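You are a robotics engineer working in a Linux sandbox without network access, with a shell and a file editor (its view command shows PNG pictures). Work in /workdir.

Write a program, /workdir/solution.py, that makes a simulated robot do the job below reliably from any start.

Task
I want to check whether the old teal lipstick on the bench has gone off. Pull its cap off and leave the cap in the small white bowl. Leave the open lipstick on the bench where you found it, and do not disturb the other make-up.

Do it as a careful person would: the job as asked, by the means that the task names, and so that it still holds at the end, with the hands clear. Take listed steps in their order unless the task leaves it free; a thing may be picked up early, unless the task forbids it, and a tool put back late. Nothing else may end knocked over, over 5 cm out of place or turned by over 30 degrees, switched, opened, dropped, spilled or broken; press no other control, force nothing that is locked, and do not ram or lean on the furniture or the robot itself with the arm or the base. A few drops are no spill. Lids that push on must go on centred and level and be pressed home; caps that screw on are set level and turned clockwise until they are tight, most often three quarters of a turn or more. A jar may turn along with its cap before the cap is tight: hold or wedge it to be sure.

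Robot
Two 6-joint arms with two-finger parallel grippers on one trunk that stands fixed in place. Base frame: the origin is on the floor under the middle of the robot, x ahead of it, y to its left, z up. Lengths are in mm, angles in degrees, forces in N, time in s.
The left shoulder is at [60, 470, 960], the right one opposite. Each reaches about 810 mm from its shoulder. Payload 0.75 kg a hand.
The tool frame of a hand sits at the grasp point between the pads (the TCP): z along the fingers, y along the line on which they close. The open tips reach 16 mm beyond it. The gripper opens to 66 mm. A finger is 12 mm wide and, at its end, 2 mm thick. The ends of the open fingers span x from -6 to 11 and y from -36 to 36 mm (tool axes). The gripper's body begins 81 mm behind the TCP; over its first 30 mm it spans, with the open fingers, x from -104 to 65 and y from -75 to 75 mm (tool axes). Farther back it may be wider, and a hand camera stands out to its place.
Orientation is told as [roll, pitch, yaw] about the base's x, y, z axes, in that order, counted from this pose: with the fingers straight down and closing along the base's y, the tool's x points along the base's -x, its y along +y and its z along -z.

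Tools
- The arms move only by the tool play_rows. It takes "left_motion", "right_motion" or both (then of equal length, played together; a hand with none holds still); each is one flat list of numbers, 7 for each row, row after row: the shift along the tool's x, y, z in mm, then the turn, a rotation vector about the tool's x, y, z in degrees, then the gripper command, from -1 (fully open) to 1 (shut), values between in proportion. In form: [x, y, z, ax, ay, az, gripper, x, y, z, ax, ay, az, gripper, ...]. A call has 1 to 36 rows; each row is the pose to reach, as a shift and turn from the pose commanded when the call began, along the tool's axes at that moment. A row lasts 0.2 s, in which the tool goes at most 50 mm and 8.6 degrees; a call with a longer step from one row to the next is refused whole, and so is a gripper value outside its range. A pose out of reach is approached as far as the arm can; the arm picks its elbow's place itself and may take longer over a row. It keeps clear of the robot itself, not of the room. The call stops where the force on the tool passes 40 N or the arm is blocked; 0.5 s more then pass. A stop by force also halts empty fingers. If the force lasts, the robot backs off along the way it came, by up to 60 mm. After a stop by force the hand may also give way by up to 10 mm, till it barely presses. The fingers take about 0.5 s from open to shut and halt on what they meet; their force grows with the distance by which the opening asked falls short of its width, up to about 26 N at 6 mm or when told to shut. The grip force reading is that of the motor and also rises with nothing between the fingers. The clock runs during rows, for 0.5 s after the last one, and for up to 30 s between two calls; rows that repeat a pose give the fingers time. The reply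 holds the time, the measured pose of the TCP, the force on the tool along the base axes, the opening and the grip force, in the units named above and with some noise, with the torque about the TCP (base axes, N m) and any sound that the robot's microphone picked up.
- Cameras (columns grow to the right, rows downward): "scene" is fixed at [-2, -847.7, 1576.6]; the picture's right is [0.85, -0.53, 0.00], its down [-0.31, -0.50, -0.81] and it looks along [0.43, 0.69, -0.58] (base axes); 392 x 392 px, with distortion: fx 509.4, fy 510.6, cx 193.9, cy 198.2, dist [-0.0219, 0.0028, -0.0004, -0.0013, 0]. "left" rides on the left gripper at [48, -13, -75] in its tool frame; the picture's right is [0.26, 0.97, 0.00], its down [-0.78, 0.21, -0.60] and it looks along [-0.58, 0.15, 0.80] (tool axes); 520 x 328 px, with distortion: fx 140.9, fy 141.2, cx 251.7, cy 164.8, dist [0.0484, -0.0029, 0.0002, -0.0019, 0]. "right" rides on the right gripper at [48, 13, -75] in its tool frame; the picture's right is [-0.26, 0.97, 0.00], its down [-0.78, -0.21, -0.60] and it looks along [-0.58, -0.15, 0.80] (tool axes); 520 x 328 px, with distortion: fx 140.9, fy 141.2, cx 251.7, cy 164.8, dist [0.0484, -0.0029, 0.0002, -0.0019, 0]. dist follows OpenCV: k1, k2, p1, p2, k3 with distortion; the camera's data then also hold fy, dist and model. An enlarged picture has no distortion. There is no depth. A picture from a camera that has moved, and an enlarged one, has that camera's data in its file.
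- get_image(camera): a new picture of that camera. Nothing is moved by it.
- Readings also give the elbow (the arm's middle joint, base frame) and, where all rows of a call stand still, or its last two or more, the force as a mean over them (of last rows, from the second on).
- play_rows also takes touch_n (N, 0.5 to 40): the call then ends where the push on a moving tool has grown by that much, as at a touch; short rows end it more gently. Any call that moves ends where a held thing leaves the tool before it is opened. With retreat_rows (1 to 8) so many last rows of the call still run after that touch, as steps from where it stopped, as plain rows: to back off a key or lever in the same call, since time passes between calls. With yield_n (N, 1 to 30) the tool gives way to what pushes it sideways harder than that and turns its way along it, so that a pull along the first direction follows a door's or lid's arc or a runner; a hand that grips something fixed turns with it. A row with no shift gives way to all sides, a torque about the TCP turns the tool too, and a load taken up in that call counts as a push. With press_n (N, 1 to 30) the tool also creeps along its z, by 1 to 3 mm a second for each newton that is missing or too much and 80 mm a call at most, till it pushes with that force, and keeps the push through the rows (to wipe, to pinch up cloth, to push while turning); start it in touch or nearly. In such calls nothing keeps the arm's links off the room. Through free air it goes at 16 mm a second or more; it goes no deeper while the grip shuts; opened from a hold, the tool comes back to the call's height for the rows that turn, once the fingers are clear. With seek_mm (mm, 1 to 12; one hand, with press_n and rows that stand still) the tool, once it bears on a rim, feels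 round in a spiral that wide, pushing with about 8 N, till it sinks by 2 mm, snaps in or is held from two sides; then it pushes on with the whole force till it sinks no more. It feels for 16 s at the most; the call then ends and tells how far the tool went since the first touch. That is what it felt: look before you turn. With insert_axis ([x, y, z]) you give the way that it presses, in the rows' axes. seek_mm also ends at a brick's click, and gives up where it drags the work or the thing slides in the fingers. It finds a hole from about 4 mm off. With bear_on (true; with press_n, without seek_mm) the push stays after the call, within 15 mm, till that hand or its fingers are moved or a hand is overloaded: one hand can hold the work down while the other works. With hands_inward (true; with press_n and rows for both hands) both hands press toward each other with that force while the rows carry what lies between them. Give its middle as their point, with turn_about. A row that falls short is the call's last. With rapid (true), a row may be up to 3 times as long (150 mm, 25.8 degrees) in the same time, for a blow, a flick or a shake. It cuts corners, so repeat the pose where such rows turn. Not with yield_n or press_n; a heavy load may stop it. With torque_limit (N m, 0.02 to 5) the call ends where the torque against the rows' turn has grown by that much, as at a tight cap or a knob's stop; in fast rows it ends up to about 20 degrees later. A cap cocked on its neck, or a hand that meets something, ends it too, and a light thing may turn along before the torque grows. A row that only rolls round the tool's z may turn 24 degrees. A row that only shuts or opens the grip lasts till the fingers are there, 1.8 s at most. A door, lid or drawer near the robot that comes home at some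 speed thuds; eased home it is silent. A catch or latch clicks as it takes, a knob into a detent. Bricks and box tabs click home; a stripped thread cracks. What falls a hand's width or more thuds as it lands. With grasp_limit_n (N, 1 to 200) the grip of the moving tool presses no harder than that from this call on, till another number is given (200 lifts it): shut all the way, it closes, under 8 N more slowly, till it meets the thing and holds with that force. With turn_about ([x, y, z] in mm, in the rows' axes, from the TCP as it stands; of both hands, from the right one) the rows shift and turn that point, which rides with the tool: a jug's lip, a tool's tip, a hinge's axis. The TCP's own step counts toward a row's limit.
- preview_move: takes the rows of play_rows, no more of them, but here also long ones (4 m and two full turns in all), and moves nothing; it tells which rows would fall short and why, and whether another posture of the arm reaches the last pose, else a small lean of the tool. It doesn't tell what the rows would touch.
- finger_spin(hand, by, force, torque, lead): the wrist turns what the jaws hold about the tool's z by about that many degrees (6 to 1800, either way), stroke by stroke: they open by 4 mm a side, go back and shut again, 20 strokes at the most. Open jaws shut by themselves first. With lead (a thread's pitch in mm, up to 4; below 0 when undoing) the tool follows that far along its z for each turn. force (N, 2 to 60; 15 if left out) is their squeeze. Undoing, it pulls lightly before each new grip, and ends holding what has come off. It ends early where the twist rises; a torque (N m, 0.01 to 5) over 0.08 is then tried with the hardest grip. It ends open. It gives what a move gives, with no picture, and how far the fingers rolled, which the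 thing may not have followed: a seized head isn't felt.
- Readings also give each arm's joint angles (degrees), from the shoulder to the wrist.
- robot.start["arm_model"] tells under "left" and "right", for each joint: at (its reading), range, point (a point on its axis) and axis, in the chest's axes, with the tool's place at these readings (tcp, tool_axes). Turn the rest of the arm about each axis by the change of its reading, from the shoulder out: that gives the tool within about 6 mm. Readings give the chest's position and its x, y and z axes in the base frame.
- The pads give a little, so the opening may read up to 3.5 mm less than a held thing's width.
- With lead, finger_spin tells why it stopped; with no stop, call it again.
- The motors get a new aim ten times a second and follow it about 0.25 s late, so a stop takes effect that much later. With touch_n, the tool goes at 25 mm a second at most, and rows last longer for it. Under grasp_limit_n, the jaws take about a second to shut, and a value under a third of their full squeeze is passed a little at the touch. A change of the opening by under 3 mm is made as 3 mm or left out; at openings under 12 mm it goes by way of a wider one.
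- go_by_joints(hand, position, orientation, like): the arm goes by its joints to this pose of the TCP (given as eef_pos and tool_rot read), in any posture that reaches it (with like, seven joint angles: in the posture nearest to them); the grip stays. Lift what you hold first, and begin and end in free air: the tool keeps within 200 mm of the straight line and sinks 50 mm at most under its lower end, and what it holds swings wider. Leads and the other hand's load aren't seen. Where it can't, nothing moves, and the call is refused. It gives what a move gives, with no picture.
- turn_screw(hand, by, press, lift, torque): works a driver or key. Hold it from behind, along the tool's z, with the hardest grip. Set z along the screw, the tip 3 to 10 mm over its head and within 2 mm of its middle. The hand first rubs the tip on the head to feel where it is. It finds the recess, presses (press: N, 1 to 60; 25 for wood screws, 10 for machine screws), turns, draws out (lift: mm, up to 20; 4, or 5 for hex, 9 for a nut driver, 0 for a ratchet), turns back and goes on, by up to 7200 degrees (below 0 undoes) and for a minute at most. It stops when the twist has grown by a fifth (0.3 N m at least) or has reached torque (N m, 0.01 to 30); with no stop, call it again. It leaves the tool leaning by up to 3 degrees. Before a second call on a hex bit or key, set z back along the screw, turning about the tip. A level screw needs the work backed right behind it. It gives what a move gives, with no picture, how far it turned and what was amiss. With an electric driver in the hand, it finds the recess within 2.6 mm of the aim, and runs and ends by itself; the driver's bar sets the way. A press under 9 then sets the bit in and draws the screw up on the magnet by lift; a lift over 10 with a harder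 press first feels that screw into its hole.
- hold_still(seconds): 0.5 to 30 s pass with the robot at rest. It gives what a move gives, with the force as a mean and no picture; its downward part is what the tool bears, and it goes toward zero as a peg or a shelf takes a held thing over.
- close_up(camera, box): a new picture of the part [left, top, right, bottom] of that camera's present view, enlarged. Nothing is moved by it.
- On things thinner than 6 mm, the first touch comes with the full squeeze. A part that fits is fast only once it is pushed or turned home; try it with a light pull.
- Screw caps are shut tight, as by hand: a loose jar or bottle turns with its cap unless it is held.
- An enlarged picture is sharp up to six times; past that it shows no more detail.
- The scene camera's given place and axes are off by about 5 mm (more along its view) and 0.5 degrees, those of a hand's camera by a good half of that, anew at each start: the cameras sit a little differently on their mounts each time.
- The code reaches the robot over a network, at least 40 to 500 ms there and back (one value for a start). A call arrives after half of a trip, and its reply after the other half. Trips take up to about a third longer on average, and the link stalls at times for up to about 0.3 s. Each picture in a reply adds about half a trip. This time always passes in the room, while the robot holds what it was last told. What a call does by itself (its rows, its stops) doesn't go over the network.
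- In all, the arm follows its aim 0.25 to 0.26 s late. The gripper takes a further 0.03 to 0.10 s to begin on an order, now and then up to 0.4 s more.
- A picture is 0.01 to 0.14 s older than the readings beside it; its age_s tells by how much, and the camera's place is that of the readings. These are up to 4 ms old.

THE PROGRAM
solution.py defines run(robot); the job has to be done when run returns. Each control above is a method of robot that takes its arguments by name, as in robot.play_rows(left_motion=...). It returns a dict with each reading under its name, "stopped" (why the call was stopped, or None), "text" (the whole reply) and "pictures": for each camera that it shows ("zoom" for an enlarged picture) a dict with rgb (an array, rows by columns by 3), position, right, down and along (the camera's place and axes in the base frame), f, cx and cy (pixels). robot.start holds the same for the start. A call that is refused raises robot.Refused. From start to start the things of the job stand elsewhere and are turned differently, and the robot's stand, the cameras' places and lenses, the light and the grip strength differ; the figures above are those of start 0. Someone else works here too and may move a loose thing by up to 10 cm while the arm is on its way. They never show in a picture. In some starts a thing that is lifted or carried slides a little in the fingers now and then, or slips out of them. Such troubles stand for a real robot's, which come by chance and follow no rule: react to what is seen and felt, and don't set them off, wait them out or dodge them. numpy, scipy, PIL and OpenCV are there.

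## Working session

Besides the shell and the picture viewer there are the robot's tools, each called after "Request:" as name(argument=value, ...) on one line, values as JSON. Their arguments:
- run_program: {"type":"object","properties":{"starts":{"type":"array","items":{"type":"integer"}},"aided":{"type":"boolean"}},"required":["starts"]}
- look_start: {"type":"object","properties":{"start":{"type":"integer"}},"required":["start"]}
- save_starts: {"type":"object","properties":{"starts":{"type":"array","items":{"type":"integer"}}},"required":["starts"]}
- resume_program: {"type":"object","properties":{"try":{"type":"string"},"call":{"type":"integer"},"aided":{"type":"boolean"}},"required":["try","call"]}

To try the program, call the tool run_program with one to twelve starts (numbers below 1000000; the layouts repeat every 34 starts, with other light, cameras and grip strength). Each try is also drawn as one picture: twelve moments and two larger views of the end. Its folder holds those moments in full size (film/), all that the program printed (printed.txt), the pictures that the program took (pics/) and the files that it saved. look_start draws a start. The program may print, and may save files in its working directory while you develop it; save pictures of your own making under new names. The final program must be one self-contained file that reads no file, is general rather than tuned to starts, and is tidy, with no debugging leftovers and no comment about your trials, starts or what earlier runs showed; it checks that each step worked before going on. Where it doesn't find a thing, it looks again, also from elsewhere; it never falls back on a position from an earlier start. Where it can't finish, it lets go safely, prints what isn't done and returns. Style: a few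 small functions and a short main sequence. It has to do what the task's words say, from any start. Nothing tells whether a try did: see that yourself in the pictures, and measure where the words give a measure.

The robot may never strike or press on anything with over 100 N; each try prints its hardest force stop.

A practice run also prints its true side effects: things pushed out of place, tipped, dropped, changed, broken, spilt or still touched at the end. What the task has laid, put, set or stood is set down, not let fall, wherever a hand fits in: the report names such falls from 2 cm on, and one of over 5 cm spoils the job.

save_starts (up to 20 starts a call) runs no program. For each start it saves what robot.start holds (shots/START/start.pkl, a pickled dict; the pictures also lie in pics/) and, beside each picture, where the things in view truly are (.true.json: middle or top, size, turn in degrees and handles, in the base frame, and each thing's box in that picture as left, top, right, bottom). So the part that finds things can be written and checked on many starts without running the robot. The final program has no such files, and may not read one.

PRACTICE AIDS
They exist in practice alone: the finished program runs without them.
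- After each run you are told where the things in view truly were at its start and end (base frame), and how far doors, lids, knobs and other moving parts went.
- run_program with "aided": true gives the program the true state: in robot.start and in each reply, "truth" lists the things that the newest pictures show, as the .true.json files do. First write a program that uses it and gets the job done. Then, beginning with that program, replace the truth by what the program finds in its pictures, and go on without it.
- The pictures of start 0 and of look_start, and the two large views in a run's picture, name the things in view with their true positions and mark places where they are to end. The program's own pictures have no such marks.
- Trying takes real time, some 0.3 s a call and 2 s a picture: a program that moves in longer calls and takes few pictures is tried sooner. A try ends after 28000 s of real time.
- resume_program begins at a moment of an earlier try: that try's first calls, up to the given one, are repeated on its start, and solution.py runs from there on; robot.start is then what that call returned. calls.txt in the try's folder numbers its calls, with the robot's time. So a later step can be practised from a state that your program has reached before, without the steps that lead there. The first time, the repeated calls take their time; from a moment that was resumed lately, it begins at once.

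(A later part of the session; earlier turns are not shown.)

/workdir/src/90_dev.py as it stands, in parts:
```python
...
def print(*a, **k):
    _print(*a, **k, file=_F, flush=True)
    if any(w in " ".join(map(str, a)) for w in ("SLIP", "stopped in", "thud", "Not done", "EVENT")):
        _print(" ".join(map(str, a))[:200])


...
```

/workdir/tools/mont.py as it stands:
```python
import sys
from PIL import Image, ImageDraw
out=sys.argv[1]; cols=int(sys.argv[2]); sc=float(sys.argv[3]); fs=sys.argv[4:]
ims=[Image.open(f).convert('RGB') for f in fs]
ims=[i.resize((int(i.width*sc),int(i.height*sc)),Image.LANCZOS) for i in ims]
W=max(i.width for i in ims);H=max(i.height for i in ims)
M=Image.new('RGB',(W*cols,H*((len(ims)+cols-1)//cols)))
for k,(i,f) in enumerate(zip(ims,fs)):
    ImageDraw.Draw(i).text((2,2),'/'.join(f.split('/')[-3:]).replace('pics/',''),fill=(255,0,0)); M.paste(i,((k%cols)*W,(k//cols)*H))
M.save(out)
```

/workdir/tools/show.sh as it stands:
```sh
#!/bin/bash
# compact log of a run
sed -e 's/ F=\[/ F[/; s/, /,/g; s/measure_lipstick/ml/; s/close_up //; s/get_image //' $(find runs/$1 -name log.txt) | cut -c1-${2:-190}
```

Request:
run_program(starts=[9,18,19,20,21,22,23,24,25,26,27,28], aided=true)

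```text
start 9: the program ran to its end; ended at 64 s after 48 calls; force stops 0; side effects: none; picture: runs/016_start9/film.png
truly, at the start (base frame, mm): lipstick middle [566.0, 29.0, 749.0], turned -45.0 degrees; small bowl middle [692.0, -157.0, 756.0], turned 152.0 degrees; lipstick cap middle [566.0, 29.0, 787.0], turned -45.0 degrees; lipstick middle [558.0, 164.0, 744.0], turned -111.0 degrees; lipstick middle [558.0, 220.0, 745.0], turned -7.0 degrees; lipstick cap middle [562.0, 257.0, 745.0], turned -7.0 degrees; lipstick cap middle [593.0, 151.0, 744.0], turned -111.0 degrees; lipstick middle [603.0, 324.0, 745.0], turned -78.0 degrees; left bench drawer middle [369.0, 253.0, 631.0], slid to 0.0 (shut 0.0, open 320.0); lip cream tube middle [516.0, 435.0, 745.0], turned -123.0 degrees; lipstick middle [659.0, 105.0, 745.0], turned -64.0 degrees; lipstick cap middle [640.0, 332.0, 745.0], turned -78.0 degrees; lipstick cap middle [693.0, 121.0, 745.0], turned -64.0 degrees; lip colour pan middle [463.0, 534.0, 741.0], turned -51.0 degrees
truly, at the end (base frame, mm): lipstick middle [565.0, 27.0, 749.0], turned -45.0 degrees; small bowl middle [692.0, -157.0, 756.0], turned 152.0 degrees; party pink lipstick sleeve middle [565.0, 27.0, 784.0], turned to 0.1 degrees (shut 0.0, open 300.0); lipstick cap middle [690.0, -160.0, 765.0], turned -60.0 degrees; lipstick cap middle [593.0, 151.0, 744.0], turned -111.0 degrees; lipstick middle [558.0, 164.0, 744.0], turned -111.0 degrees; lipstick middle [659.0, 105.0, 745.0], turned -64.0 degrees; lipstick middle [558.0, 220.0, 745.0], turned -7.0 degrees; lipstick cap middle [693.0, 121.0, 745.0], turned -64.0 degrees; lipstick cap middle [562.0, 257.0, 745.0], turned -7.0 degrees; liquid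 lipstick middle [850.0, -110.0, 743.0], turned -21.0 degrees; lipstick middle [603.0, 324.0, 745.0], turned -78.0 degrees; lipstick cap middle [787.0, 120.0, 745.0], turned -173.0 degrees; lipstick middle [782.0, 158.0, 745.0], turned -173.0 degrees; lip gloss middle [793.0, -10.0, 743.0], turned -72.0 degrees; lipstick cap middle [640.0, 332.0, 745.0], turned -78.0 degrees
truly, parts that move: left bench drawer slides from 0 (shut) to 320 (open) mm: 0 at the start, 0 to 0 on the way, 0 at the end; right bench drawer slides from 0 (shut) to 320 (open) mm: 0 at the start, 0 to 0 on the way, 0 at the end; party pink lipstick sleeve turns from 0 (shut) to 300 (open) degrees: 0.1 at the start, 0.1 to 0.1 on the way, 0.1 at the end

start 18: the program ran to its end; ended at 65 s after 55 calls; force stops 0; side effects: none; picture: runs/016_start18/film.png
truly, at the start (base frame, mm): lipstick middle [495.0, 28.0, 749.0], turned -45.0 degrees; small bowl middle [566.0, -127.0, 756.0], turned -110.0 degrees; lipstick cap middle [495.0, 28.0, 787.0], turned -45.0 degrees; lipstick middle [487.0, 164.0, 744.0], turned -111.0 degrees; lipstick middle [487.0, 219.0, 745.0], turned -7.0 degrees; lipstick cap middle [523.0, 150.0, 744.0], turned -111.0 degrees; lipstick cap middle [492.0, 257.0, 745.0], turned -7.0 degrees; lipstick middle [589.0, 104.0, 745.0], turned -64.0 degrees; lipstick middle [532.0, 324.0, 745.0], turned -78.0 degrees; left bench drawer middle [299.0, 253.0, 631.0], slid to 0.0 (shut 0.0, open 320.0); lip gloss middle [722.0, -10.0, 743.0], turned -72.0 degrees; lipstick cap middle [622.0, 121.0, 745.0], turned -64.0 degrees; lip cream tube cap middle [490.0, 406.0, 745.0], turned -123.0 degrees; lip cream tube middle [445.0, 435.0,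 745.0], turned -123.0 degrees; lipstick cap middle [569.0, 332.0, 745.0], turned -78.0 degrees
truly, at the end (base frame, mm): lipstick middle [495.0, 29.0, 749.0], turned -45.0 degrees; small bowl middle [566.0, -127.0, 756.0], turned -110.0 degrees; lipstick cap middle [568.0, -127.0, 765.0], turned -55.0 degrees; party pink lipstick sleeve middle [495.0, 29.0, 784.0], turned to 0.3 degrees (shut 0.0, open 300.0); lipstick cap middle [523.0, 150.0, 744.0], turned -111.0 degrees; lipstick middle [487.0, 164.0, 744.0], turned -111.0 degrees; lipstick middle [589.0, 104.0, 745.0], turned -64.0 degrees; lipstick middle [487.0, 219.0, 745.0], turned -7.0 degrees; lipstick cap middle [622.0, 121.0, 745.0], turned -64.0 degrees; lipstick cap middle [492.0, 257.0, 745.0], turned -7.0 degrees; liquid lipstick middle [779.0, -110.0, 743.0], turned -21.0 degrees; lipstick cap middle [716.0, 120.0, 745.0], turned -173.0 degrees; lipstick middle [711.0, 157.0, 745.0], turned -173.0 degrees; lipstick middle [532.0, 324.0, 745.0], turned -78.0 degrees; lip gloss middle [722.0, -10.0, 743.0], turned -72.0 degrees; lipstick cap middle [569.0, 332.0, 745.0], turned -78.0 degrees
truly, parts that move: left bench drawer slides from 0 (shut) to 320 (open) mm: 0 at the start, 0 to 0 on the way, 0 at the end; party pink lipstick sleeve turns from 0 (shut) to 300 (open) degrees: 0.3 at the start, 0.3 to 0.3 on the way, 0.3 at the end; right bench drawer slides from 0 (shut) to 320 (open) mm: 0 at the start, 0 to 0 on the way, 0 at the end

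start 19: the program ran to its end; ended at 59 s after 50 calls; force stops 0; side effects: none; picture: runs/016_start19/film.png
truly, at the start (base frame, mm): lipstick middle [530.0, -7.0, 749.0], turned -45.0 degrees; small bowl middle [502.0, -143.0, 756.0], turned -85.0 degrees; lipstick cap middle [530.0, -7.0, 787.0], turned -45.0 degrees; lipstick middle [523.0, 129.0, 744.0], turned -111.0 degrees; lipstick middle [523.0, 184.0, 745.0], turned -7.0 degrees; lipstick cap middle [527.0, 221.0, 745.0], turned -7.0 degrees; lipstick cap middle [558.0, 115.0, 744.0], turned -111.0 degrees; lipstick middle [568.0, 289.0, 745.0], turned -78.0 degrees; left bench drawer middle [334.0, 217.0, 631.0], slid to 0.0 (shut 0.0, open 320.0); lip cream tube middle [481.0, 399.0, 745.0], turned -123.0 degrees; lip cream tube cap middle [525.0, 370.0, 745.0], turned -123.0 degrees; lipstick middle [624.0, 69.0, 745.0], turned -64.0 degrees; lipstick cap middle [605.0, 296.0, 745.0], turned -78.0 degrees
truly, at the end (base frame, mm): lipstick middle [530.0, -7.0, 749.0], turned -45.0 degrees; small bowl middle [502.0, -143.0, 756.0], turned -85.0 degrees; party pink lipstick sleeve middle [530.0, -7.0, 784.0], turned to -0.0 degrees (shut 0.0, open 300.0); lipstick cap middle [503.0, -144.0, 765.0], turned -45.0 degrees; lipstick cap middle [558.0, 115.0, 744.0], turned -111.0 degrees; lipstick middle [523.0, 129.0, 744.0], turned -111.0 degrees; lipstick middle [624.0, 69.0, 745.0], turned -64.0 degrees; lipstick middle [523.0, 184.0, 745.0], turned -7.0 degrees; lipstick cap middle [658.0, 86.0, 745.0], turned -64.0 degrees; lipstick cap middle [527.0, 221.0, 745.0], turned -7.0 degrees; lipstick cap middle [751.0, 85.0, 745.0], turned -173.0 degrees; lipstick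 middle [747.0, 122.0, 745.0], turned -173.0 degrees; lipstick middle [568.0, 289.0, 745.0], turned -78.0 degrees; lipstick cap middle [605.0, 296.0, 745.0], turned -78.0 degrees; lip gloss middle [757.0, -45.0, 743.0], turned -72.0 degrees; lip liner middle [700.0, 254.0, 740.0], turned -131.0 degrees
truly, parts that move: left bench drawer slides from 0 (shut) to 320 (open) mm: 0 at the start, 0 to 0 on the way, 0 at the end; party pink lipstick sleeve turns from 0 (shut) to 300 (open) degrees: -0 at the start, -0 to -0 on the way, -0 at the end

start 20: the program ran to its end; ended at 57 s after 47 calls; force stops 0; side effects: none; picture: runs/016_start20/film.png
truly, at the start (base frame, mm): lipstick middle [530.0, -7.0, 749.0], turned -45.0 degrees; small bowl middle [544.0, -170.0, 756.0], turned 51.0 degrees; lipstick cap middle [530.0, -7.0, 787.0], turned -45.0 degrees; lipstick middle [523.0, 129.0, 744.0], turned -111.0 degrees; lipstick middle [523.0, 184.0, 745.0], turned -7.0 degrees; lipstick cap middle [527.0, 221.0, 745.0], turned -7.0 degrees; lipstick cap middle [558.0, 115.0, 744.0], turned -111.0 degrees
truly, at the end (base frame, mm): lipstick middle [531.0, -8.0, 749.0], turned -44.0 degrees; small bowl middle [544.0, -170.0, 756.0], turned 51.0 degrees; party pink lipstick sleeve middle [531.0, -8.0, 784.0], turned to 0.3 degrees (shut 0.0, open 300.0); lipstick cap middle [542.0, -175.0, 765.0], turned -44.0 degrees; lipstick cap middle [558.0, 115.0, 744.0], turned -111.0 degrees; lipstick middle [523.0, 129.0, 744.0], turned -111.0 degrees; lipstick middle [624.0, 69.0, 745.0], turned -64.0 degrees; lipstick middle [523.0, 184.0, 745.0], turned -7.0 degrees; lipstick cap middle [658.0, 86.0, 745.0], turned -64.0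 degrees; lipstick cap middle [751.0, 85.0, 745.0], turned -173.0 degrees; lipstick middle [747.0, 122.0, 745.0], turned -173.0 degrees; lipstick middle [568.0, 289.0, 745.0], turned -78.0 degrees; lipstick cap middle [605.0, 296.0, 745.0], turned -78.0 degrees; lip gloss middle [757.0, -45.0, 743.0], turned -72.0 degrees; lip liner middle [700.0, 254.0, 740.0], turned -131.0 degrees; lip liner cap middle [740.0, 220.0, 741.0], turned -131.0 degrees
truly, parts that move: party pink lipstick sleeve turns from 0 (shut) to 300 (open) degrees: 0.3 at the start, 0.3 to 0.3 on the way, 0.3 at the end

start 21: the program ran to its end; ended at 66 s after 53 calls; force stops 0; side effects: none; picture: runs/016_start21/film.png
truly, at the start (base frame, mm): lipstick middle [530.0, -7.0, 749.0], turned -45.0 degrees; small bowl middle [579.0, -237.0, 756.0], turned -9.0 degrees; lipstick cap middle [530.0, -7.0, 787.0], turned -45.0 degrees; lipstick middle [523.0, 129.0, 744.0], turned -111.0 degrees; lipstick middle [523.0, 184.0, 745.0], turned -7.0 degrees; lipstick cap middle [527.0, 221.0, 745.0], turned -7.0 degrees; lipstick cap middle [558.0, 115.0, 744.0], turned -111.0 degrees
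truly, at the end (base frame, mm): lipstick middle [530.0, -7.0, 749.0], turned -45.0 degrees; small bowl middle [579.0, -237.0, 756.0], turned -9.0 degrees; lipstick cap middle [577.0, -240.0, 765.0], turned -44.0 degrees; party pink lipstick sleeve middle [530.0, -7.0, 784.0], turned to 0.0 degrees (shut 0.0, open 300.0); lipstick cap middle [558.0, 115.0, 744.0], turned -111.0 degrees; lipstick middle [523.0, 129.0, 744.0], turned -111.0 degrees; lipstick middle [624.0, 69.0, 745.0], turned -64.0 degrees; lipstick middle [523.0, 184.0, 745.0], turned -7.0 degrees; lipstick cap middle [658.0, 86.0, 745.0], turned -64.0 degrees; lipstick cap middle [527.0, 221.0, 745.0], turned -7.0 degrees; lipstick cap middle [751.0, 85.0, 745.0], turned -173.0 degrees; lipstick middle [747.0, 122.0, 745.0], turned -173.0 degrees; lipstick cap middle [605.0, 296.0, 745.0], turned -78.0 degrees; lip gloss middle [757.0, -45.0, 743.0], turned -72.0 degrees; lip liner middle [700.0, 254.0, 740.0], turned -131.0 degrees; lip liner cap middle [740.0, 220.0, 741.0], turned -131.0 degrees
truly, parts that move: party pink lipstick sleeve turns from 0 (shut) to 300 (open) degrees: 0 at the start, 0 to 0 on the way, 0 at the end; right bench drawer slides from 0 (shut) to 320 (open) mm: 0 at the start, 0 to 0 on the way, 0 at the end

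start 22: the program ran to its end; ended at 72 s after 65 calls; force stops 0; side effects: none; picture: runs/016_start22/film.png
truly, at the start (base frame, mm): lipstick middle [566.0, 28.0, 749.0], turned -45.0 degrees; small bowl middle [680.0, -127.0, 756.0], turned 56.0 degrees; lipstick cap middle [566.0, 28.0, 787.0], turned -45.0 degrees; lipstick middle [558.0, 164.0, 744.0], turned -111.0 degrees; lipstick middle [558.0, 219.0, 745.0], turned -7.0 degrees; lipstick cap middle [562.0, 257.0, 745.0], turned -7.0 degrees; lipstick cap middle [593.0, 150.0, 744.0], turned -111.0 degrees
truly, at the end (base frame, mm): lipstick middle [564.0, 26.0, 749.0], turned -48.0 degrees; small bowl middle [680.0, -127.0, 756.0], turned 56.0 degrees; party pink lipstick sleeve middle [564.0, 26.0, 784.0], turned to 0.0 degrees (shut 0.0, open 300.0); lipstick cap middle [676.0, -129.0, 765.0], turned -65.0 degrees; lipstick cap middle [593.0, 150.0, 744.0], turned -111.0 degrees; lipstick middle [558.0, 164.0, 744.0], turned -111.0 degrees; lipstick middle [659.0, 104.0, 745.0], turned -64.0 degrees; lipstick middle [558.0, 219.0, 745.0], turned -7.0 degrees; lipstick cap middle [693.0, 121.0, 745.0], turned -64.0 degrees; lipstick cap middle [562.0, 257.0, 745.0], turned -7.0 degrees; liquid lipstick middle [850.0, -110.0, 743.0], turned -21.0 degrees; lip gloss middle [793.0, -10.0, 743.0], turned -72.0 degrees; lipstick cap middle [787.0, 120.0, 745.0], turned -173.0 degrees; lipstick middle [603.0, 324.0, 745.0], turned -78.0 degrees; lipstick middle [782.0, 157.0, 745.0], turned -173.0 degrees; lipstick cap middle [640.0, 332.0, 745.0], turned -78.0 degrees
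truly, parts that move: right bench drawer slides from 0 (shut) to 320 (open) mm: 0 at the start, 0 to 0 on the way, 0 at the end; party pink lipstick sleeve turns from 0 (shut) to 300 (open) degrees: 0 at the start, 0 to 0 on the way, 0 at the end

start 23: the program ran to its end; ended at 64 s after 49 calls; force stops 0; side effects: none; picture: runs/016_start23/film.png
truly, at the start (base frame, mm): lipstick middle [495.0, -42.0, 749.0], turned -45.0 degrees; small bowl middle [615.0, -303.0, 756.0], turned -17.0 degrees; lipstick cap middle [495.0, -42.0, 787.0], turned -45.0 degrees; lipstick middle [487.0, 93.0, 744.0], turned -111.0 degrees; lipstick middle [487.0, 149.0, 745.0], turned -7.0 degrees; lipstick cap middle [492.0, 186.0, 745.0], turned -7.0 degrees; lipstick cap middle [523.0, 80.0, 744.0], turned -111.0 degrees
truly, at the end (base frame, mm): lipstick middle [496.0, -42.0, 749.0], turned -45.0 degrees; small bowl middle [615.0, -303.0, 756.0], turned -17.0 degrees; party pink lipstick sleeve middle [496.0, -42.0, 784.0], turned to 0.0 degrees (shut 0.0, open 300.0); lipstick cap middle [617.0, -305.0, 765.0], turned -45.0 degrees; lipstick cap middle [523.0, 80.0, 744.0], turned -111.0 degrees; lipstick middle [487.0, 93.0, 744.0], turned -111.0 degrees; lipstick middle [589.0, 34.0, 745.0], turned -64.0 degrees; lipstick middle [487.0, 149.0, 745.0], turned -7.0 degrees; lipstick cap middle [622.0, 50.0, 745.0], turned -64.0 degrees; lipstick cap middle [492.0, 186.0, 745.0], turned -7.0 degrees; lipstick cap middle [716.0, 49.0, 745.0], turned -173.0 degrees; lipstick middle [711.0, 87.0, 745.0], turned -173.0 degrees; lipstick middle [532.0, 253.0, 745.0], turned -78.0 degrees; lipstick cap middle [569.0, 261.0, 745.0], turned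 -78.0 degrees; lip gloss middle [722.0, -81.0, 743.0], turned -72.0 degrees; liquid lipstick middle [779.0, -181.0, 743.0], turned -21.0 degrees
truly, parts that move: party pink lipstick sleeve turns from 0 (shut) to 300 (open) degrees: 0 at the start, 0 to 0 on the way, 0 at the end; right bench drawer slides from 0 (shut) to 320 (open) mm: 0 at the start, 0 to 0 on the way, 0 at the end

start 24: the program ran to its end; ended at 77 s after 50 calls; force stops 0; side effects: none; picture: runs/016_start24/film.png
truly, at the start (base frame, mm): lipstick middle [570.0, 20.0, 749.0], turned -90.0 degrees; small bowl middle [433.0, -172.0, 756.0], turned 172.0 degrees; lipstick cap middle [570.0, 20.0, 787.0], turned -90.0 degrees; lipstick middle [661.0, 121.0, 744.0], turned -156.0 degrees; lipstick cap middle [676.0, 87.0, 744.0], turned -156.0 degrees
truly, at the end (base frame, mm): lipstick middle [569.0, 19.0, 749.0], turned -90.0 degrees; small bowl middle [433.0, -172.0, 756.0], turned 172.0 degrees; party pink lipstick tip middle [570.0, 19.0, 791.0], slid to 0.0 (shut 0.0, open 15.0); party pink lipstick sleeve middle [569.0, 19.0, 784.0], turned to 0.0 degrees (shut 0.0, open 300.0); lipstick cap middle [434.0, -174.0, 765.0], turned -82.0 degrees; lipstick middle [661.0, 121.0, 744.0], turned -156.0 degrees; lipstick cap middle [676.0, 87.0, 744.0], turned -156.0 degrees; lipstick middle [690.0, 7.0, 745.0], turned -109.0 degrees; lipstick middle [700.0, 161.0, 745.0], turned -52.0 degrees; lipstick cap middle [726.0, -5.0, 745.0], turned -109.0 degrees; lipstick cap middle [729.0, 184.0, 745.0], turned -52.0 degrees; liquid lipstick middle [673.0, -279.0, 743.0], turned -66.0 degrees; lipstick middle [806.0, 202.0, 745.0], turned -123.0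 degrees; right bench drawer middle [590.0, -318.0, 631.0], slid to 0.0 (shut 0.0, open 320.0); lipstick cap middle [791.0, -72.0, 745.0], turned 142.0 degrees; lipstick middle [814.0, -42.0, 745.0], turned 142.0 degrees
truly, parts that move: left bench drawer slides from 0 (shut) to 320 (open) mm: 0 at the start, 0 to 0 on the way, 0 at the end; party pink lipstick sleeve turns from 0 (shut) to 300 (open) degrees: 0 at the start, 0 to 0 on the way, 0 at the end; party pink lipstick tip slides from 0 (shut) to 15 (open) mm: 0 at the start, 0 to 0 on the way, 0 at the end; right bench drawer slides from 0 (shut) to 320 (open) mm: 0 at the start, 0 to 0 on the way, 0 at the end

start 25: the program ran to its end; ended at 67 s after 51 calls; force stops 0; side effects: none; picture: runs/016_start25/film.png
truly, at the start (base frame, mm): lipstick middle [530.0, -7.0, 749.0], turned -45.0 degrees; small bowl middle [633.0, -224.0, 756.0], turned -149.0 degrees; lipstick cap middle [530.0, -7.0, 787.0], turned -45.0 degrees; lipstick middle [523.0, 129.0, 744.0], turned -111.0 degrees; lipstick middle [523.0, 184.0, 745.0], turned -7.0 degrees; lipstick cap middle [527.0, 221.0, 745.0], turned -7.0 degrees; lipstick cap middle [558.0, 115.0, 744.0], turned -111.0 degrees; lipstick middle [624.0, 69.0, 745.0], turned -64.0 degrees; lipstick middle [568.0, 289.0, 745.0], turned -78.0 degrees; left bench drawer middle [334.0, 217.0, 631.0], slid to 0.0 (shut 0.0, open 320.0); lip cream tube cap middle [525.0, 370.0, 745.0], turned -123.0 degrees; lip cream tube middle [481.0, 399.0, 745.0], turned -123.0 degrees; lipstick cap middle [605.0, 296.0, 745.0], turned -78.0 degrees; lipstick cap middle [658.0, 86.0, 745.0], turned -64.0 degrees
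truly, at the end (base frame, mm): lipstick middle [531.0, -6.0, 749.0], turned -46.0 degrees; small bowl middle [633.0, -224.0, 756.0], turned -149.0 degrees; party pink lipstick sleeve middle [531.0, -6.0, 784.0], turned to -0.0 degrees (shut 0.0, open 300.0); lipstick cap middle [632.0, -229.0, 765.0], turned -45.0 degrees; lipstick cap middle [558.0, 115.0, 744.0], turned -111.0 degrees; lipstick middle [523.0, 129.0, 744.0], turned -111.0 degrees; lipstick middle [624.0, 69.0, 745.0], turned -64.0 degrees; lipstick middle [523.0, 184.0, 745.0], turned -7.0 degrees; lipstick cap middle [658.0, 86.0, 745.0], turned -64.0 degrees; lipstick cap middle [527.0, 221.0, 745.0], turned -7.0 degrees; lipstick cap middle [751.0, 85.0, 745.0], turned -173.0 degrees; lipstick middle [568.0, 289.0, 745.0], turned -78.0 degrees; liquid lipstick middle [814.0, -145.0, 743.0], turned -21.0 degrees; lipstick middle [747.0, 122.0, 745.0], turned -173.0 degrees; lip gloss middle [757.0, -45.0, 743.0], turned -72.0 degrees; right bench drawer middle [783.0, -232.0, 631.0], slid to 0.0 (shut 0.0, open 320.0)
truly, parts that move: left bench drawer slides from 0 (shut) to 320 (open) mm: 0 at the start, 0 to 0 on the way, 0 at the end; right bench drawer slides from 0 (shut) to 320 (open) mm: 0 at the start, 0 to 0 on the way, 0 at the end; party pink lipstick sleeve turns from 0 (shut) to 300 (open) degrees: -0 at the start, -0 to -0 on the way, -0 at the end

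start 26: the program ran to its end; ended at 77 s after 52 calls; force stops 0; side effects: none; picture: runs/016_start26/film.png
truly, at the start (base frame, mm): lipstick middle [566.0, 28.0, 749.0], turned -45.0 degrees; small bowl middle [528.0, -98.0, 756.0], turned 102.0 degrees; lipstick middle [558.0, 219.0, 745.0], turned -7.0 degrees; lipstick cap middle [562.0, 257.0, 745.0], turned -7.0 degrees; lipstick middle [558.0, 164.0, 744.0], turned -111.0 degrees; lipstick cap middle [566.0, 28.0, 787.0], turned -45.0 degrees; lipstick cap middle [593.0, 150.0, 744.0], turned -111.0 degrees; lipstick middle [603.0, 324.0, 745.0], turned -78.0 degrees; lip cream tube middle [516.0, 435.0, 745.0], turned -123.0 degrees; left bench drawer middle [369.0, 253.0, 631.0], slid to 0.0 (shut 0.0, open 320.0); lip cream tube cap middle [561.0, 406.0, 745.0], turned -123.0 degrees; lipstick cap middle [640.0, 332.0, 745.0], turned -78.0 degrees; lipstick middle [659.0, 104.0, 745.0], turned -64.0 degrees; lip colour pan middle [463.0, 534.0, 741.0], turned -51.0 degrees; lipstick cap middle [693.0, 121.0, 745.0], turned -64.0 degrees
truly, at the end (base frame, mm): lipstick middle [564.0, 27.0, 749.0], turned -46.0 degrees; small bowl middle [528.0, -98.0, 756.0], turned 102.0 degrees; party pink lipstick tip middle [564.0, 27.0, 791.0], slid to 0.0 (shut 0.0, open 15.0); party pink lipstick sleeve middle [564.0, 27.0, 784.0], turned to 0.0 degrees (shut 0.0, open 300.0); lipstick cap middle [527.0, -100.0, 765.0], turned -34.0 degrees; lipstick middle [558.0, 164.0, 744.0], turned -111.0 degrees; lipstick cap middle [593.0, 150.0, 744.0], turned -111.0 degrees; lipstick middle [659.0, 104.0, 745.0], turned -64.0 degrees; lipstick middle [558.0, 219.0, 745.0], turned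 -7.0 degrees; lipstick cap middle [693.0, 121.0, 745.0], turned -64.0 degrees; lipstick middle [603.0, 324.0, 745.0], turned -78.0 degrees; lipstick cap middle [787.0, 120.0, 745.0], turned -173.0 degrees; lipstick middle [782.0, 157.0, 745.0], turned -173.0 degrees; lipstick cap middle [640.0, 332.0, 745.0], turned -78.0 degrees; lip gloss middle [793.0, -10.0, 743.0], turned -72.0 degrees; lip liner middle [736.0, 289.0, 740.0], turned -131.0 degrees
truly, parts that move: left bench drawer slides from 0 (shut) to 320 (open) mm: 0 at the start, 0 to 0 on the way, 0 at the end; party pink lipstick sleeve turns from 0 (shut) to 300 (open) degrees: 0 at the start, 0 to 0 on the way, 0 at the end; party pink lipstick tip slides from 0 (shut) to 15 (open) mm: 0 at the start, 0 to 0 on the way, 0 at the end

start 27: the program ran to its end; ended at 70 s after 50 calls; force stops 0; side effects: none; picture: runs/016_start27/film.png
truly, at the start (base frame, mm): lipstick middle [530.0, -7.0, 749.0], turned -45.0 degrees; small bowl middle [514.0, -152.0, 756.0], turned 168.0 degrees; lipstick middle [523.0, 184.0, 745.0], turned -7.0 degrees; lipstick cap middle [527.0, 221.0, 745.0], turned -7.0 degrees; lipstick middle [523.0, 129.0, 744.0], turned -111.0 degrees; lipstick cap middle [530.0, -7.0, 787.0], turned -45.0 degrees; lipstick cap middle [558.0, 115.0, 744.0], turned -111.0 degrees; lipstick middle [568.0, 289.0, 745.0], turned -78.0 degrees; lip cream tube middle [481.0, 399.0, 745.0], turned -123.0 degrees; lip cream tube cap middle [525.0, 370.0, 745.0], turned -123.0 degrees; lipstick cap middle [605.0, 296.0, 745.0], turned -78.0 degrees; lipstick middle [624.0, 69.0, 745.0], turned -64.0 degrees; left bench drawer middle [334.0, 217.0, 631.0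], slid to 0.0 (shut 0.0, open 320.0); lipstick cap middle [658.0, 86.0, 745.0], turned -64.0 degrees; lip colour pan middle [428.0, 499.0, 741.0], turned -51.0 degrees; lip liner middle [700.0, 254.0, 740.0], turned -131.0 degrees
truly, at the end (base frame, mm): lipstick middle [529.0, -8.0, 749.0], turned -45.0 degrees; small bowl middle [514.0, -152.0, 756.0], turned 168.0 degrees; party pink lipstick tip middle [529.0, -8.0, 791.0], slid to -0.0 (shut 0.0, open 15.0); party pink lipstick sleeve middle [529.0, -8.0, 784.0], turned to -0.0 degrees (shut 0.0, open 300.0); lipstick cap middle [514.0, -156.0, 765.0], turned -45.0 degrees; lipstick cap middle [558.0, 115.0, 744.0], turned -111.0 degrees; lipstick middle [523.0, 129.0, 744.0], turned -111.0 degrees; lipstick middle [624.0, 69.0, 745.0], turned -64.0 degrees; lipstick middle [523.0, 184.0, 745.0], turned -7.0 degrees; lipstick cap middle [658.0, 86.0, 745.0], turned -64.0 degrees; lipstick cap middle [751.0, 85.0, 745.0], turned -173.0 degrees; lipstick middle [568.0, 289.0, 745.0], turned -78.0 degrees; lipstick middle [747.0, 122.0, 745.0], turned -173.0 degrees; lipstick cap middle [605.0, 296.0, 745.0], turned -78.0 degrees; lip gloss middle [757.0, -45.0, 743.0], turned -72.0 degrees; lip liner middle [700.0, 254.0, 740.0], turned -131.0 degrees
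truly, parts that move: left bench drawer slides from 0 (shut) to 320 (open) mm: 0 at the start, 0 to 0 on the way, 0 at the end; party pink lipstick sleeve turns from 0 (shut) to 300 (open) degrees: -0 at the start, -0 to -0 on the way, -0 at the end; right bench drawer slides from 0 (shut) to 320 (open) mm: 0 at the start, 0 to 0 on the way, 0 at the end; party pink lipstick tip slides from 0 (shut) to 15 (open) mm: -0 at the start, -0 to -0 on the way, -0 at the end

start 28: the program ran to its end; ended at 70 s after 49 calls; force stops 0; side effects: none; picture: runs/016_start28/film.png
truly, at the start (base frame, mm): lipstick middle [495.0, -42.0, 749.0], turned -45.0 degrees; small bowl middle [665.0, -260.0, 756.0], turned -39.0 degrees; lipstick cap middle [495.0, -42.0, 787.0], turned -45.0 degrees; lipstick middle [487.0, 93.0, 744.0], turned -111.0 degrees; lipstick middle [487.0, 149.0, 745.0], turned -7.0 degrees; lipstick cap middle [492.0, 186.0, 745.0], turned -7.0 degrees; lipstick cap middle [523.0, 80.0, 744.0], turned -111.0 degrees; lipstick middle [589.0, 34.0, 745.0], turned -64.0 degrees; left bench drawer middle [299.0, 182.0, 631.0], slid to 0.0 (shut 0.0, open 320.0); lipstick middle [532.0, 253.0, 745.0], turned -78.0 degrees; lip gloss middle [722.0, -81.0, 743.0], turned -72.0 degrees
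truly, at the end (base frame, mm): lipstick middle [496.0, -43.0, 749.0], turned -46.0 degrees; small bowl middle [665.0, -260.0, 756.0], turned -39.0 degrees; party pink lipstick sleeve middle [496.0, -43.0, 784.0], turned to -0.0 degrees (shut 0.0, open 300.0); lipstick cap middle [666.0, -265.0, 765.0], turned -48.0 degrees; lipstick cap middle [523.0, 80.0, 744.0], turned -111.0 degrees; lipstick middle [487.0, 93.0, 744.0], turned -111.0 degrees; lipstick middle [589.0, 34.0, 745.0], turned -64.0 degrees; lipstick middle [487.0, 149.0, 745.0], turned -7.0 degrees; lipstick cap middle [622.0, 50.0, 745.0], turned -64.0 degrees; lipstick cap middle [492.0, 186.0, 745.0], turned -7.0 degrees; liquid lipstick middle [779.0, -181.0, 743.0], turned -21.0 degrees; lipstick cap middle [716.0, 49.0, 745.0], turned -173.0 degrees; lipstick middle [711.0, 87.0, 745.0], turned -173.0 degrees; lipstick middle [532.0, 253.0, 745.0], turned -78.0 degrees; right bench drawer middle [748.0, -267.0, 631.0], slid to 0.0 (shut 0.0, open 320.0); liquid lipstick cap middle [787.0, -159.0, 743.0], turned -21.0 degrees
truly, parts that move: left bench drawer slides from 0 (shut) to 320 (open) mm: 0 at the start, 0 to 0 on the way, 0 at the end; party pink lipstick sleeve turns from 0 (shut) to 300 (open) degrees: 0 at the start, 0 to 0 on the way, -0 at the end; right bench drawer slides from 0 (shut) to 320 (open) mm: 0 at the start, 0 to 0 on the way, 0 at the end
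```

```bash
cd /workdir && cat > tools/summ.py <<'E'
import glob,re,sys,numpy as np
for r in sorted(glob.glob('runs/'+sys.argv[1]+'_*'),key=lambda s:int(s.split('start')[1].split('_')[0])):
    t=open(r+'/log.txt').read();L=t.split('\n')
    pushes=[float(x) for x in re.findall(r'    push ([-\d.]+)',t)]
    Fm=max(np.linalg.norm(eval(x)) for x in re.findall(r'F=(\[.*?\])',t))
    sp=[float(x) for x in re.findall(r'    spot .* ([\d.]+)\n',t)]
    m=[float(x) for x in re.findall(r'match ([\d.]+)',t)]
    bw=[round(float(x),2) for x in re.findall(r'    bowl .* ([\d.]+)\n',t)]
    off=[];z=None
    for l in L:
        a=re.search(r' R p=(\[.*?\]).* w=([\d.]+) g=([\d.]+)',l)
        if a: z,w,g=eval(a.group(1))[2],float(a.group(2)),float(a.group(3)); G=g if w<25 else globals().get('G')
        c=re.search(r'cap(\[.*?\]) t(\d+)',l)
        if c and z and w<25: off.append('%d/%s'%(round(z-eval(c.group(1))[2]),c.group(2)))
    print(r[5:],'pull',max(pushes,default=0),'grip',G,'Fmax %.0f'%Fm,'standoffs',t.count('stand_off<'),'nudges',t.count('nudge<'),'lifts',t.count('move<pull_cap'),'spot>%.2f'%min(sp),'match>%.2f'%min(m),bw,' '.join(off))
E
python tools/summ.py 016; tools/show.sh 016_start22 150 | awk '/pull_cap/' | head -40
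```

```text
016_start9 pull 9.5 grip 26.1 Fmax 32 standoffs 2 nudges 0 lifts 3 spot>0.72 match>0.82 [0.78, 0.75] 21/0 21/0 21/0 21/0 21/0 21/0 21/0 21/0 21/0 21/0 21/0 21/0 21/0 20/0 17/0 16/0 21/2 21/1 20/0 20/0 19/1 19/1 19/1 20/1 20/1 20/1 20/1 20/1 20/1 20/1 20/1
016_start18 pull 7.0 grip 29.6 Fmax 25 standoffs 4 nudges 2 lifts 3 spot>0.50 match>0.56 [0.72, 0.72] 33/1 34/1 34/1 34/1 34/1 34/1 34/1 34/1 34/1 34/1 34/1 34/1 34/1 34/1 34/1 34/1 34/1 34/1 34/1 34/1 34/1 33/3 33/3 33/3 34/3 34/3 34/3 35/2 35/2 35/2 34/2 34/2
016_start19 pull 12.0 grip 20.4 Fmax 28 standoffs 2 nudges 0 lifts 3 spot>0.68 match>0.79 [0.8, 0.78] 22/0 22/0 22/0 22/0 22/0 22/0 22/0 22/0 22/0 22/0 22/0 22/0 22/0 22/1 22/1 22/1 15/0 12/0 22/1 21/0 22/1 22/1 22/1 23/1 22/1 22/1 22/1 22/1 22/2 22/2 22/1 22/1 22/1
016_start20 pull 9.5 grip 22.9 Fmax 28 standoffs 2 nudges 0 lifts 2 spot>0.55 match>0.69 [0.73, 0.66] 33/1 33/1 33/1 33/1 33/1 33/1 33/1 33/1 33/1 33/1 33/1 33/1 33/1 32/1 27/1 26/1 32/1 33/1 33/1 36/3 36/3 36/3 36/3 36/3 36/3 35/3 35/3 35/3 35/3 35/3
016_start21 pull 14.5 grip 32.6 Fmax 29 standoffs 2 nudges 1 lifts 3 spot>0.46 match>0.67 [0.8, 0.76] 27/0 27/0 27/0 27/0 27/0 27/0 27/0 27/0 27/0 27/0 27/0 27/0 27/0 28/0 26/0 27/0 27/0 27/0 27/0 27/0 26/0 27/2 28/3 28/2 27/2 27/2 27/2 27/2 27/2 27/2 27/2 28/2 28/2 27/3 27/2 27/2
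016_start22 pull 9.5 grip 21.8 Fmax 32 standoffs 8 nudges 1 lifts 3 spot>0.21 match>0.45 [0.82, 0.69] 12/0 12/0 12/0 12/0 12/0 12/0 12/0 12/0 12/0 12/0 12/0 11/0 11/0 10/0 4/0 3/0 10/0 10/0 11/0 11/0 17/2 17/2 17/2 17/2 17/2 17/2 14/1 14/1 14/1 13/1 13/1
016_start23 pull 12.0 grip 32.8 Fmax 28 standoffs 2 nudges 0 lifts 2 spot>0.73 match>0.90 [0.77, 0.81] 19/0 19/0 19/0 19/0 19/0 19/0 19/0 19/0 19/0 19/0 19/0 19/0 18/0 19/0 18/0 19/0 15/0 13/0 20/1 19/1 19/1 17/1 17/1 17/1 17/1 17/1 17/1 17/0 18/0 17/0 18/0 18/0
016_start24 pull 12.0 grip 32.9 Fmax 31 standoffs 2 nudges 0 lifts 3 spot>0.61 match>0.75 [0.73, 0.73] 17/0 17/0 17/0 17/0 17/0 17/0 17/0 17/0 17/0 17/0 17/0 18/0 18/0 18/0 18/0 18/0 7/1 6/1 18/2 17/0 17/0 17/0 14/3 14/3 14/3 14/3 14/3 14/3 15/1 15/1 15/1 15/1 15/1
016_start25 pull 14.5 grip 33.2 Fmax 30 standoffs 2 nudges 0 lifts 3 spot>0.58 match>0.83 [0.79, 0.81] 24/1 24/1 24/1 24/1 24/1 24/1 24/1 24/1 24/1 24/1 24/1 24/1 24/1 23/1 23/1 24/1 24/1 23/1 21/0 23/2 23/1 24/1 24/1 26/1 25/1 25/1 25/1 25/1 25/1 25/3 25/3 26/2 26/2 26/2
016_start26 pull 9.5 grip 33.2 Fmax 27 standoffs 2 nudges 2 lifts 3 spot>0.41 match>0.63 [0.84, 0.73] 25/1 25/1 25/1 25/1 25/1 25/1 25/1 25/1 25/0 25/0 25/0 25/0 24/0 25/0 20/0 19/0 25/2 25/1 25/1 25/1 27/1 27/1 26/1 26/1 26/1 26/1 29/2 29/2 29/2 29/2 29/2
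016_start27 pull 9.5 grip 33.3 Fmax 27 standoffs 2 nudges 1 lifts 3 spot>0.62 match>0.83 [0.84, 0.77] 24/1 24/1 24/1 24/1 24/1 24/1 24/1 24/1 24/1 24/1 24/1 24/1 23/0 24/0 21/0 20/1 25/1 25/1 24/1 24/1 22/1 22/1 22/1 22/1 22/1 22/1 23/1 23/1 23/1 23/1 23/1
016_start28 pull 12.0 grip 24.7 Fmax 33 standoffs 2 nudges 0 lifts 2 spot>0.68 match>0.75 [0.77, 0.8] 21/1 21/1 21/0 21/0 21/0 21/0 21/0 21/0 21/0 21/0 21/0 21/0 21/0 20/0 20/0 20/0 14/0 11/0 20/1 21/1 21/1 20/1 20/1 20/1 20/1 20/1 20/1 20/1 20/1 19/1 20/1 20/1
[41] t=41.3 push<pull_cap L p=[560.1,29.4,758.0] r=[-4.7,-45.7,-81.7] F[9.2,-4.6,1.9] w=20.8 g=22.2   lipstick[566,28,749] t0 z[735,764] bowl[680,-127
[42] t=42.5 push<pull_cap R p=[555.7,34.9,797.7] r=[-4.4,-48.8,78.0] F[-2.4,-1.2,-8.8] w=21.1 g=21.7   lipstick[566,28,749] t0 z[735,764] bowl[680,-12
[43] t=43.6 push<pull_cap L p=[560.3,29.4,758.3] r=[-4.8,-45.8,-81.5] F[7.9,-5.1,2.6] w=20.8 g=21.4   lipstick[566,28,750] t0 z[735,764] bowl[680,-127
[44] t=44.6 push<pull_cap R p=[556.1,34.8,798.2] r=[-4.5,-48.9,78.1] F[3.9,3.4,-12.1] w=21.1 g=22.1   lipstick[566,28,750] t0 z[736,764] bowl[680,-127
[45] t=45.6 push<pull_cap L p=[561.4,30.4,758.0] r=[-4.9,-45.9,-81.1] F[-0.9,2.2,6.4] w=20.8 g=21.8  ['heard: pop'] lipstick[567,29,749] t0 z[735,764]
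[46] t=46.7 push<pull_cap L p=[561.7,30.8,757.9] r=[-4.8,-45.7,-81.2] F[-1.6,2.2,4.2] w=20.8 g=22.1   lipstick[567,30,749] t0 z[735,764] bowl[680,-127
[47] t=49.5 move<pull_cap R p=[555.6,32.7,848.9] r=[-4.1,-48.1,78.0] F[11.2,8.5,-8.6] w=20.8 g=22.4   lipstick[564,26,749] t1 z[735,764] bowl[680,-127
[48] t=50.9 move<pull_cap R p=[554.4,35.0,855.8] r=[-3.8,-48.4,77.5] F[10.3,8.2,-7.5] w=20.8 g=21.8   lipstick[564,26,749] t1 z[735,764] bowl[680,-127
[49] t=52.8 move<pull_cap R p=[544.8,2.3,858.3] r=[-3.5,-49.0,77.2] F[21.6,16.1,-7.0] w=20.8 g=22.1   lipstick[564,26,749] t1 z[735,764] bowl[680,-127
```

```bash
cd /workdir && tools/show.sh 016_start22 110 | sed -n '1,75p' | grep -v "err \[" | sed -E 's/lipstick\[.*//; s/F\[.*//'; python tools/mont.py view/a.png 3 0.8 runs/016_start22/fit0[1-9].png
```

```text
START 
[1] find_lipstick scene 
    spot [583.   42.  772.5] 0.82532036
[2] t=5.6 move<stand_off<find_lipstick L p=[568.2,110.8,859.0] r=[-1.5,-47.6,-78.8] 
[3] t=10.7 move<stand_off<find_lipstick R p=[544.2,-20.9,860.1] r=[1.4,-54.4,58.7] 
[4] look<find_lipstick left 
    fit1 [-0.7  0.3 -0.3] d=[-0.7  0.3 -0.3] match 0.97
    spot [544.   36.  772.5] 0.3325311
[5] look<find_lipstick right 
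    fit2 [-1.9 -2.2  3.5] d=[-1.9 -2.2  3.5] match 0.45
    spot [550.   36.  772.5] 0.56380934
[6] look<ml<find_lipstick right 
    fit3 [556.2  37.6 728.4  -3.5   3.7] d=[ 6.2  1.6 -6.6 -3.5  3.7] match 0.93
[7] t=12.8 move<stand_off<find_lipstick L p=[547.7,120.3,863.6] r=[0.0,-48.0,-85.0] 
[8] t=14.6 move<stand_off<find_lipstick R p=[534.7,-21.6,865.4] r=[-4.1,-50.5,78.4] 
[9] look<find_lipstick left 
    fit4 [ 0.  0. -0.] d=[ 0.  0. -0.] match 0.98
    spot [559.6 -53.2 772.5] 0.20725088
[10] look<find_lipstick right 
    fit5 [-5.3 -3.1 -2.2] d=[-5.3 -3.1 -2.2] match 0.95
    spot [541.6  24.8 772.5] 0.58566844
[11] look<ml<find_lipstick right 
    fit6 [550.4  44.9 724.2   0.    0.6] d=[  8.9  20.1 -10.8   0.    0.6] match 0.95
[12] t=16.6 move<stand_off<find_lipstick R p=[530.9,-26.0,860.5] r=[-3.5,-49.3,77.9] 
[13] t=18.1 move<stand_off<find_lipstick L p=[544.8,118.5,866.8] r=[-0.2,-48.1,-84.9] 
[14] look<find_lipstick left 
    fit7 [-0.  -0.  -0.1] d=[-0.  -0.  -0.1] match 0.95
    spot [559.9 -46.6 772.5] 0.21706149
[15] look<find_lipstick right 
    fit8 [ 0.1  0.  -0.1] d=[ 0.1  0.  -0.1] match 0.97
    spot [535.9  22.4 772.5] 0.45591354
[16] look<ml<find_lipstick right 
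    fit9 [550.5  46.1 723.9   0.1   0.2] d=[ 14.6  23.7 -11.1   0.1   0.2] match 0.97
[17] t=20.2 move<stand_off<find_lipstick L p=[544.1,117.9,867.2] r=[-0.3,-47.9,-84.9] 
[18] t=21.6 move<stand_off<find_lipstick R p=[532.3,-25.1,865.5] r=[-3.6,-49.4,77.8] 
[19] look<find_lipstick left 
    fit10 [ 0. -0.  0.] d=[ 0. -0.  0.] match 0.98
    spot [544.8  37.4 772.5] 0.40966755
[20] look<ml<find_lipstick left 
    fit11 [548.6  21.9 730.6  -3.7   2.4] d=[  3.8 -15.5  -4.4  -3.7   2.4] match 0.96
[21] look<find_lipstick right 
    fit12 [-0.1 -0.   0.1] d=[-0.1 -0.   0.1] match 0.95
    spot [538.8  22.4 772.5] 0.5133944
[22] look<ml<find_lipstick right 
    fit13 [550.6  46.  723.3   0.    0. ] d=[ 11.7  23.5 -11.7   0.    0. ] match 0.95
[23] t=24.5 move<take R p=[544.1,16.0,822.2] r=[-4.1,-50.1,78.4] 
[24] look<ml<take right 
    fit14 [554.8  42.7 724.6  -0.2  -0.1] d=[ 4.1 -3.4  1.3 -0.2 -0.1] match 0.94
[25] t=26.2 move<take R p=[550.0,25.0,806.6] r=[-3.9,-50.0,78.0] 
[26] look<ml<take right 
    fit15 [555.7  41.9 724.1   0.1   0.2] d=[ 1.2 -0.8 -0.5  0.1  0.2] match 0.94
[27] t=27.9 move<take R p=[553.4,34.6,799.3] r=[-4.0,-49.3,77.9] 
[28] look<ml<take right 
    fit16 [557.3  40.3 724.1  -0.1  -0.1] d=[ 1.5 -1.8 -0.  -0.1 -0.1] match 0.99
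[29] t=29.6 move<nudge<take R p=[554.7,34.8,798.5] r=[-4.1,-48.9,77.8] 
[30] look<ml<take right 
    fit17 [557.3  40.  723.6  -0.1   0. ] d=[ 0.1 -0.3 -0.4 -0.1  0. ] match 1.00
    final [ 1.2 -1.1 -2.3]
[31] t=31.2 grip<take R p=[555.6,34.6,798.6] r=[-4.7,-48.8,78.3] 
[32] t=32.3 push<take R p=[555.1,34.7,798.6] r=[-4.3,-48.7,78.0] 
    push -2
[33] t=34.5 move<take L p=[557.6,43.9,781.1] r=[-4.2,-45.3,-82.0] 
```

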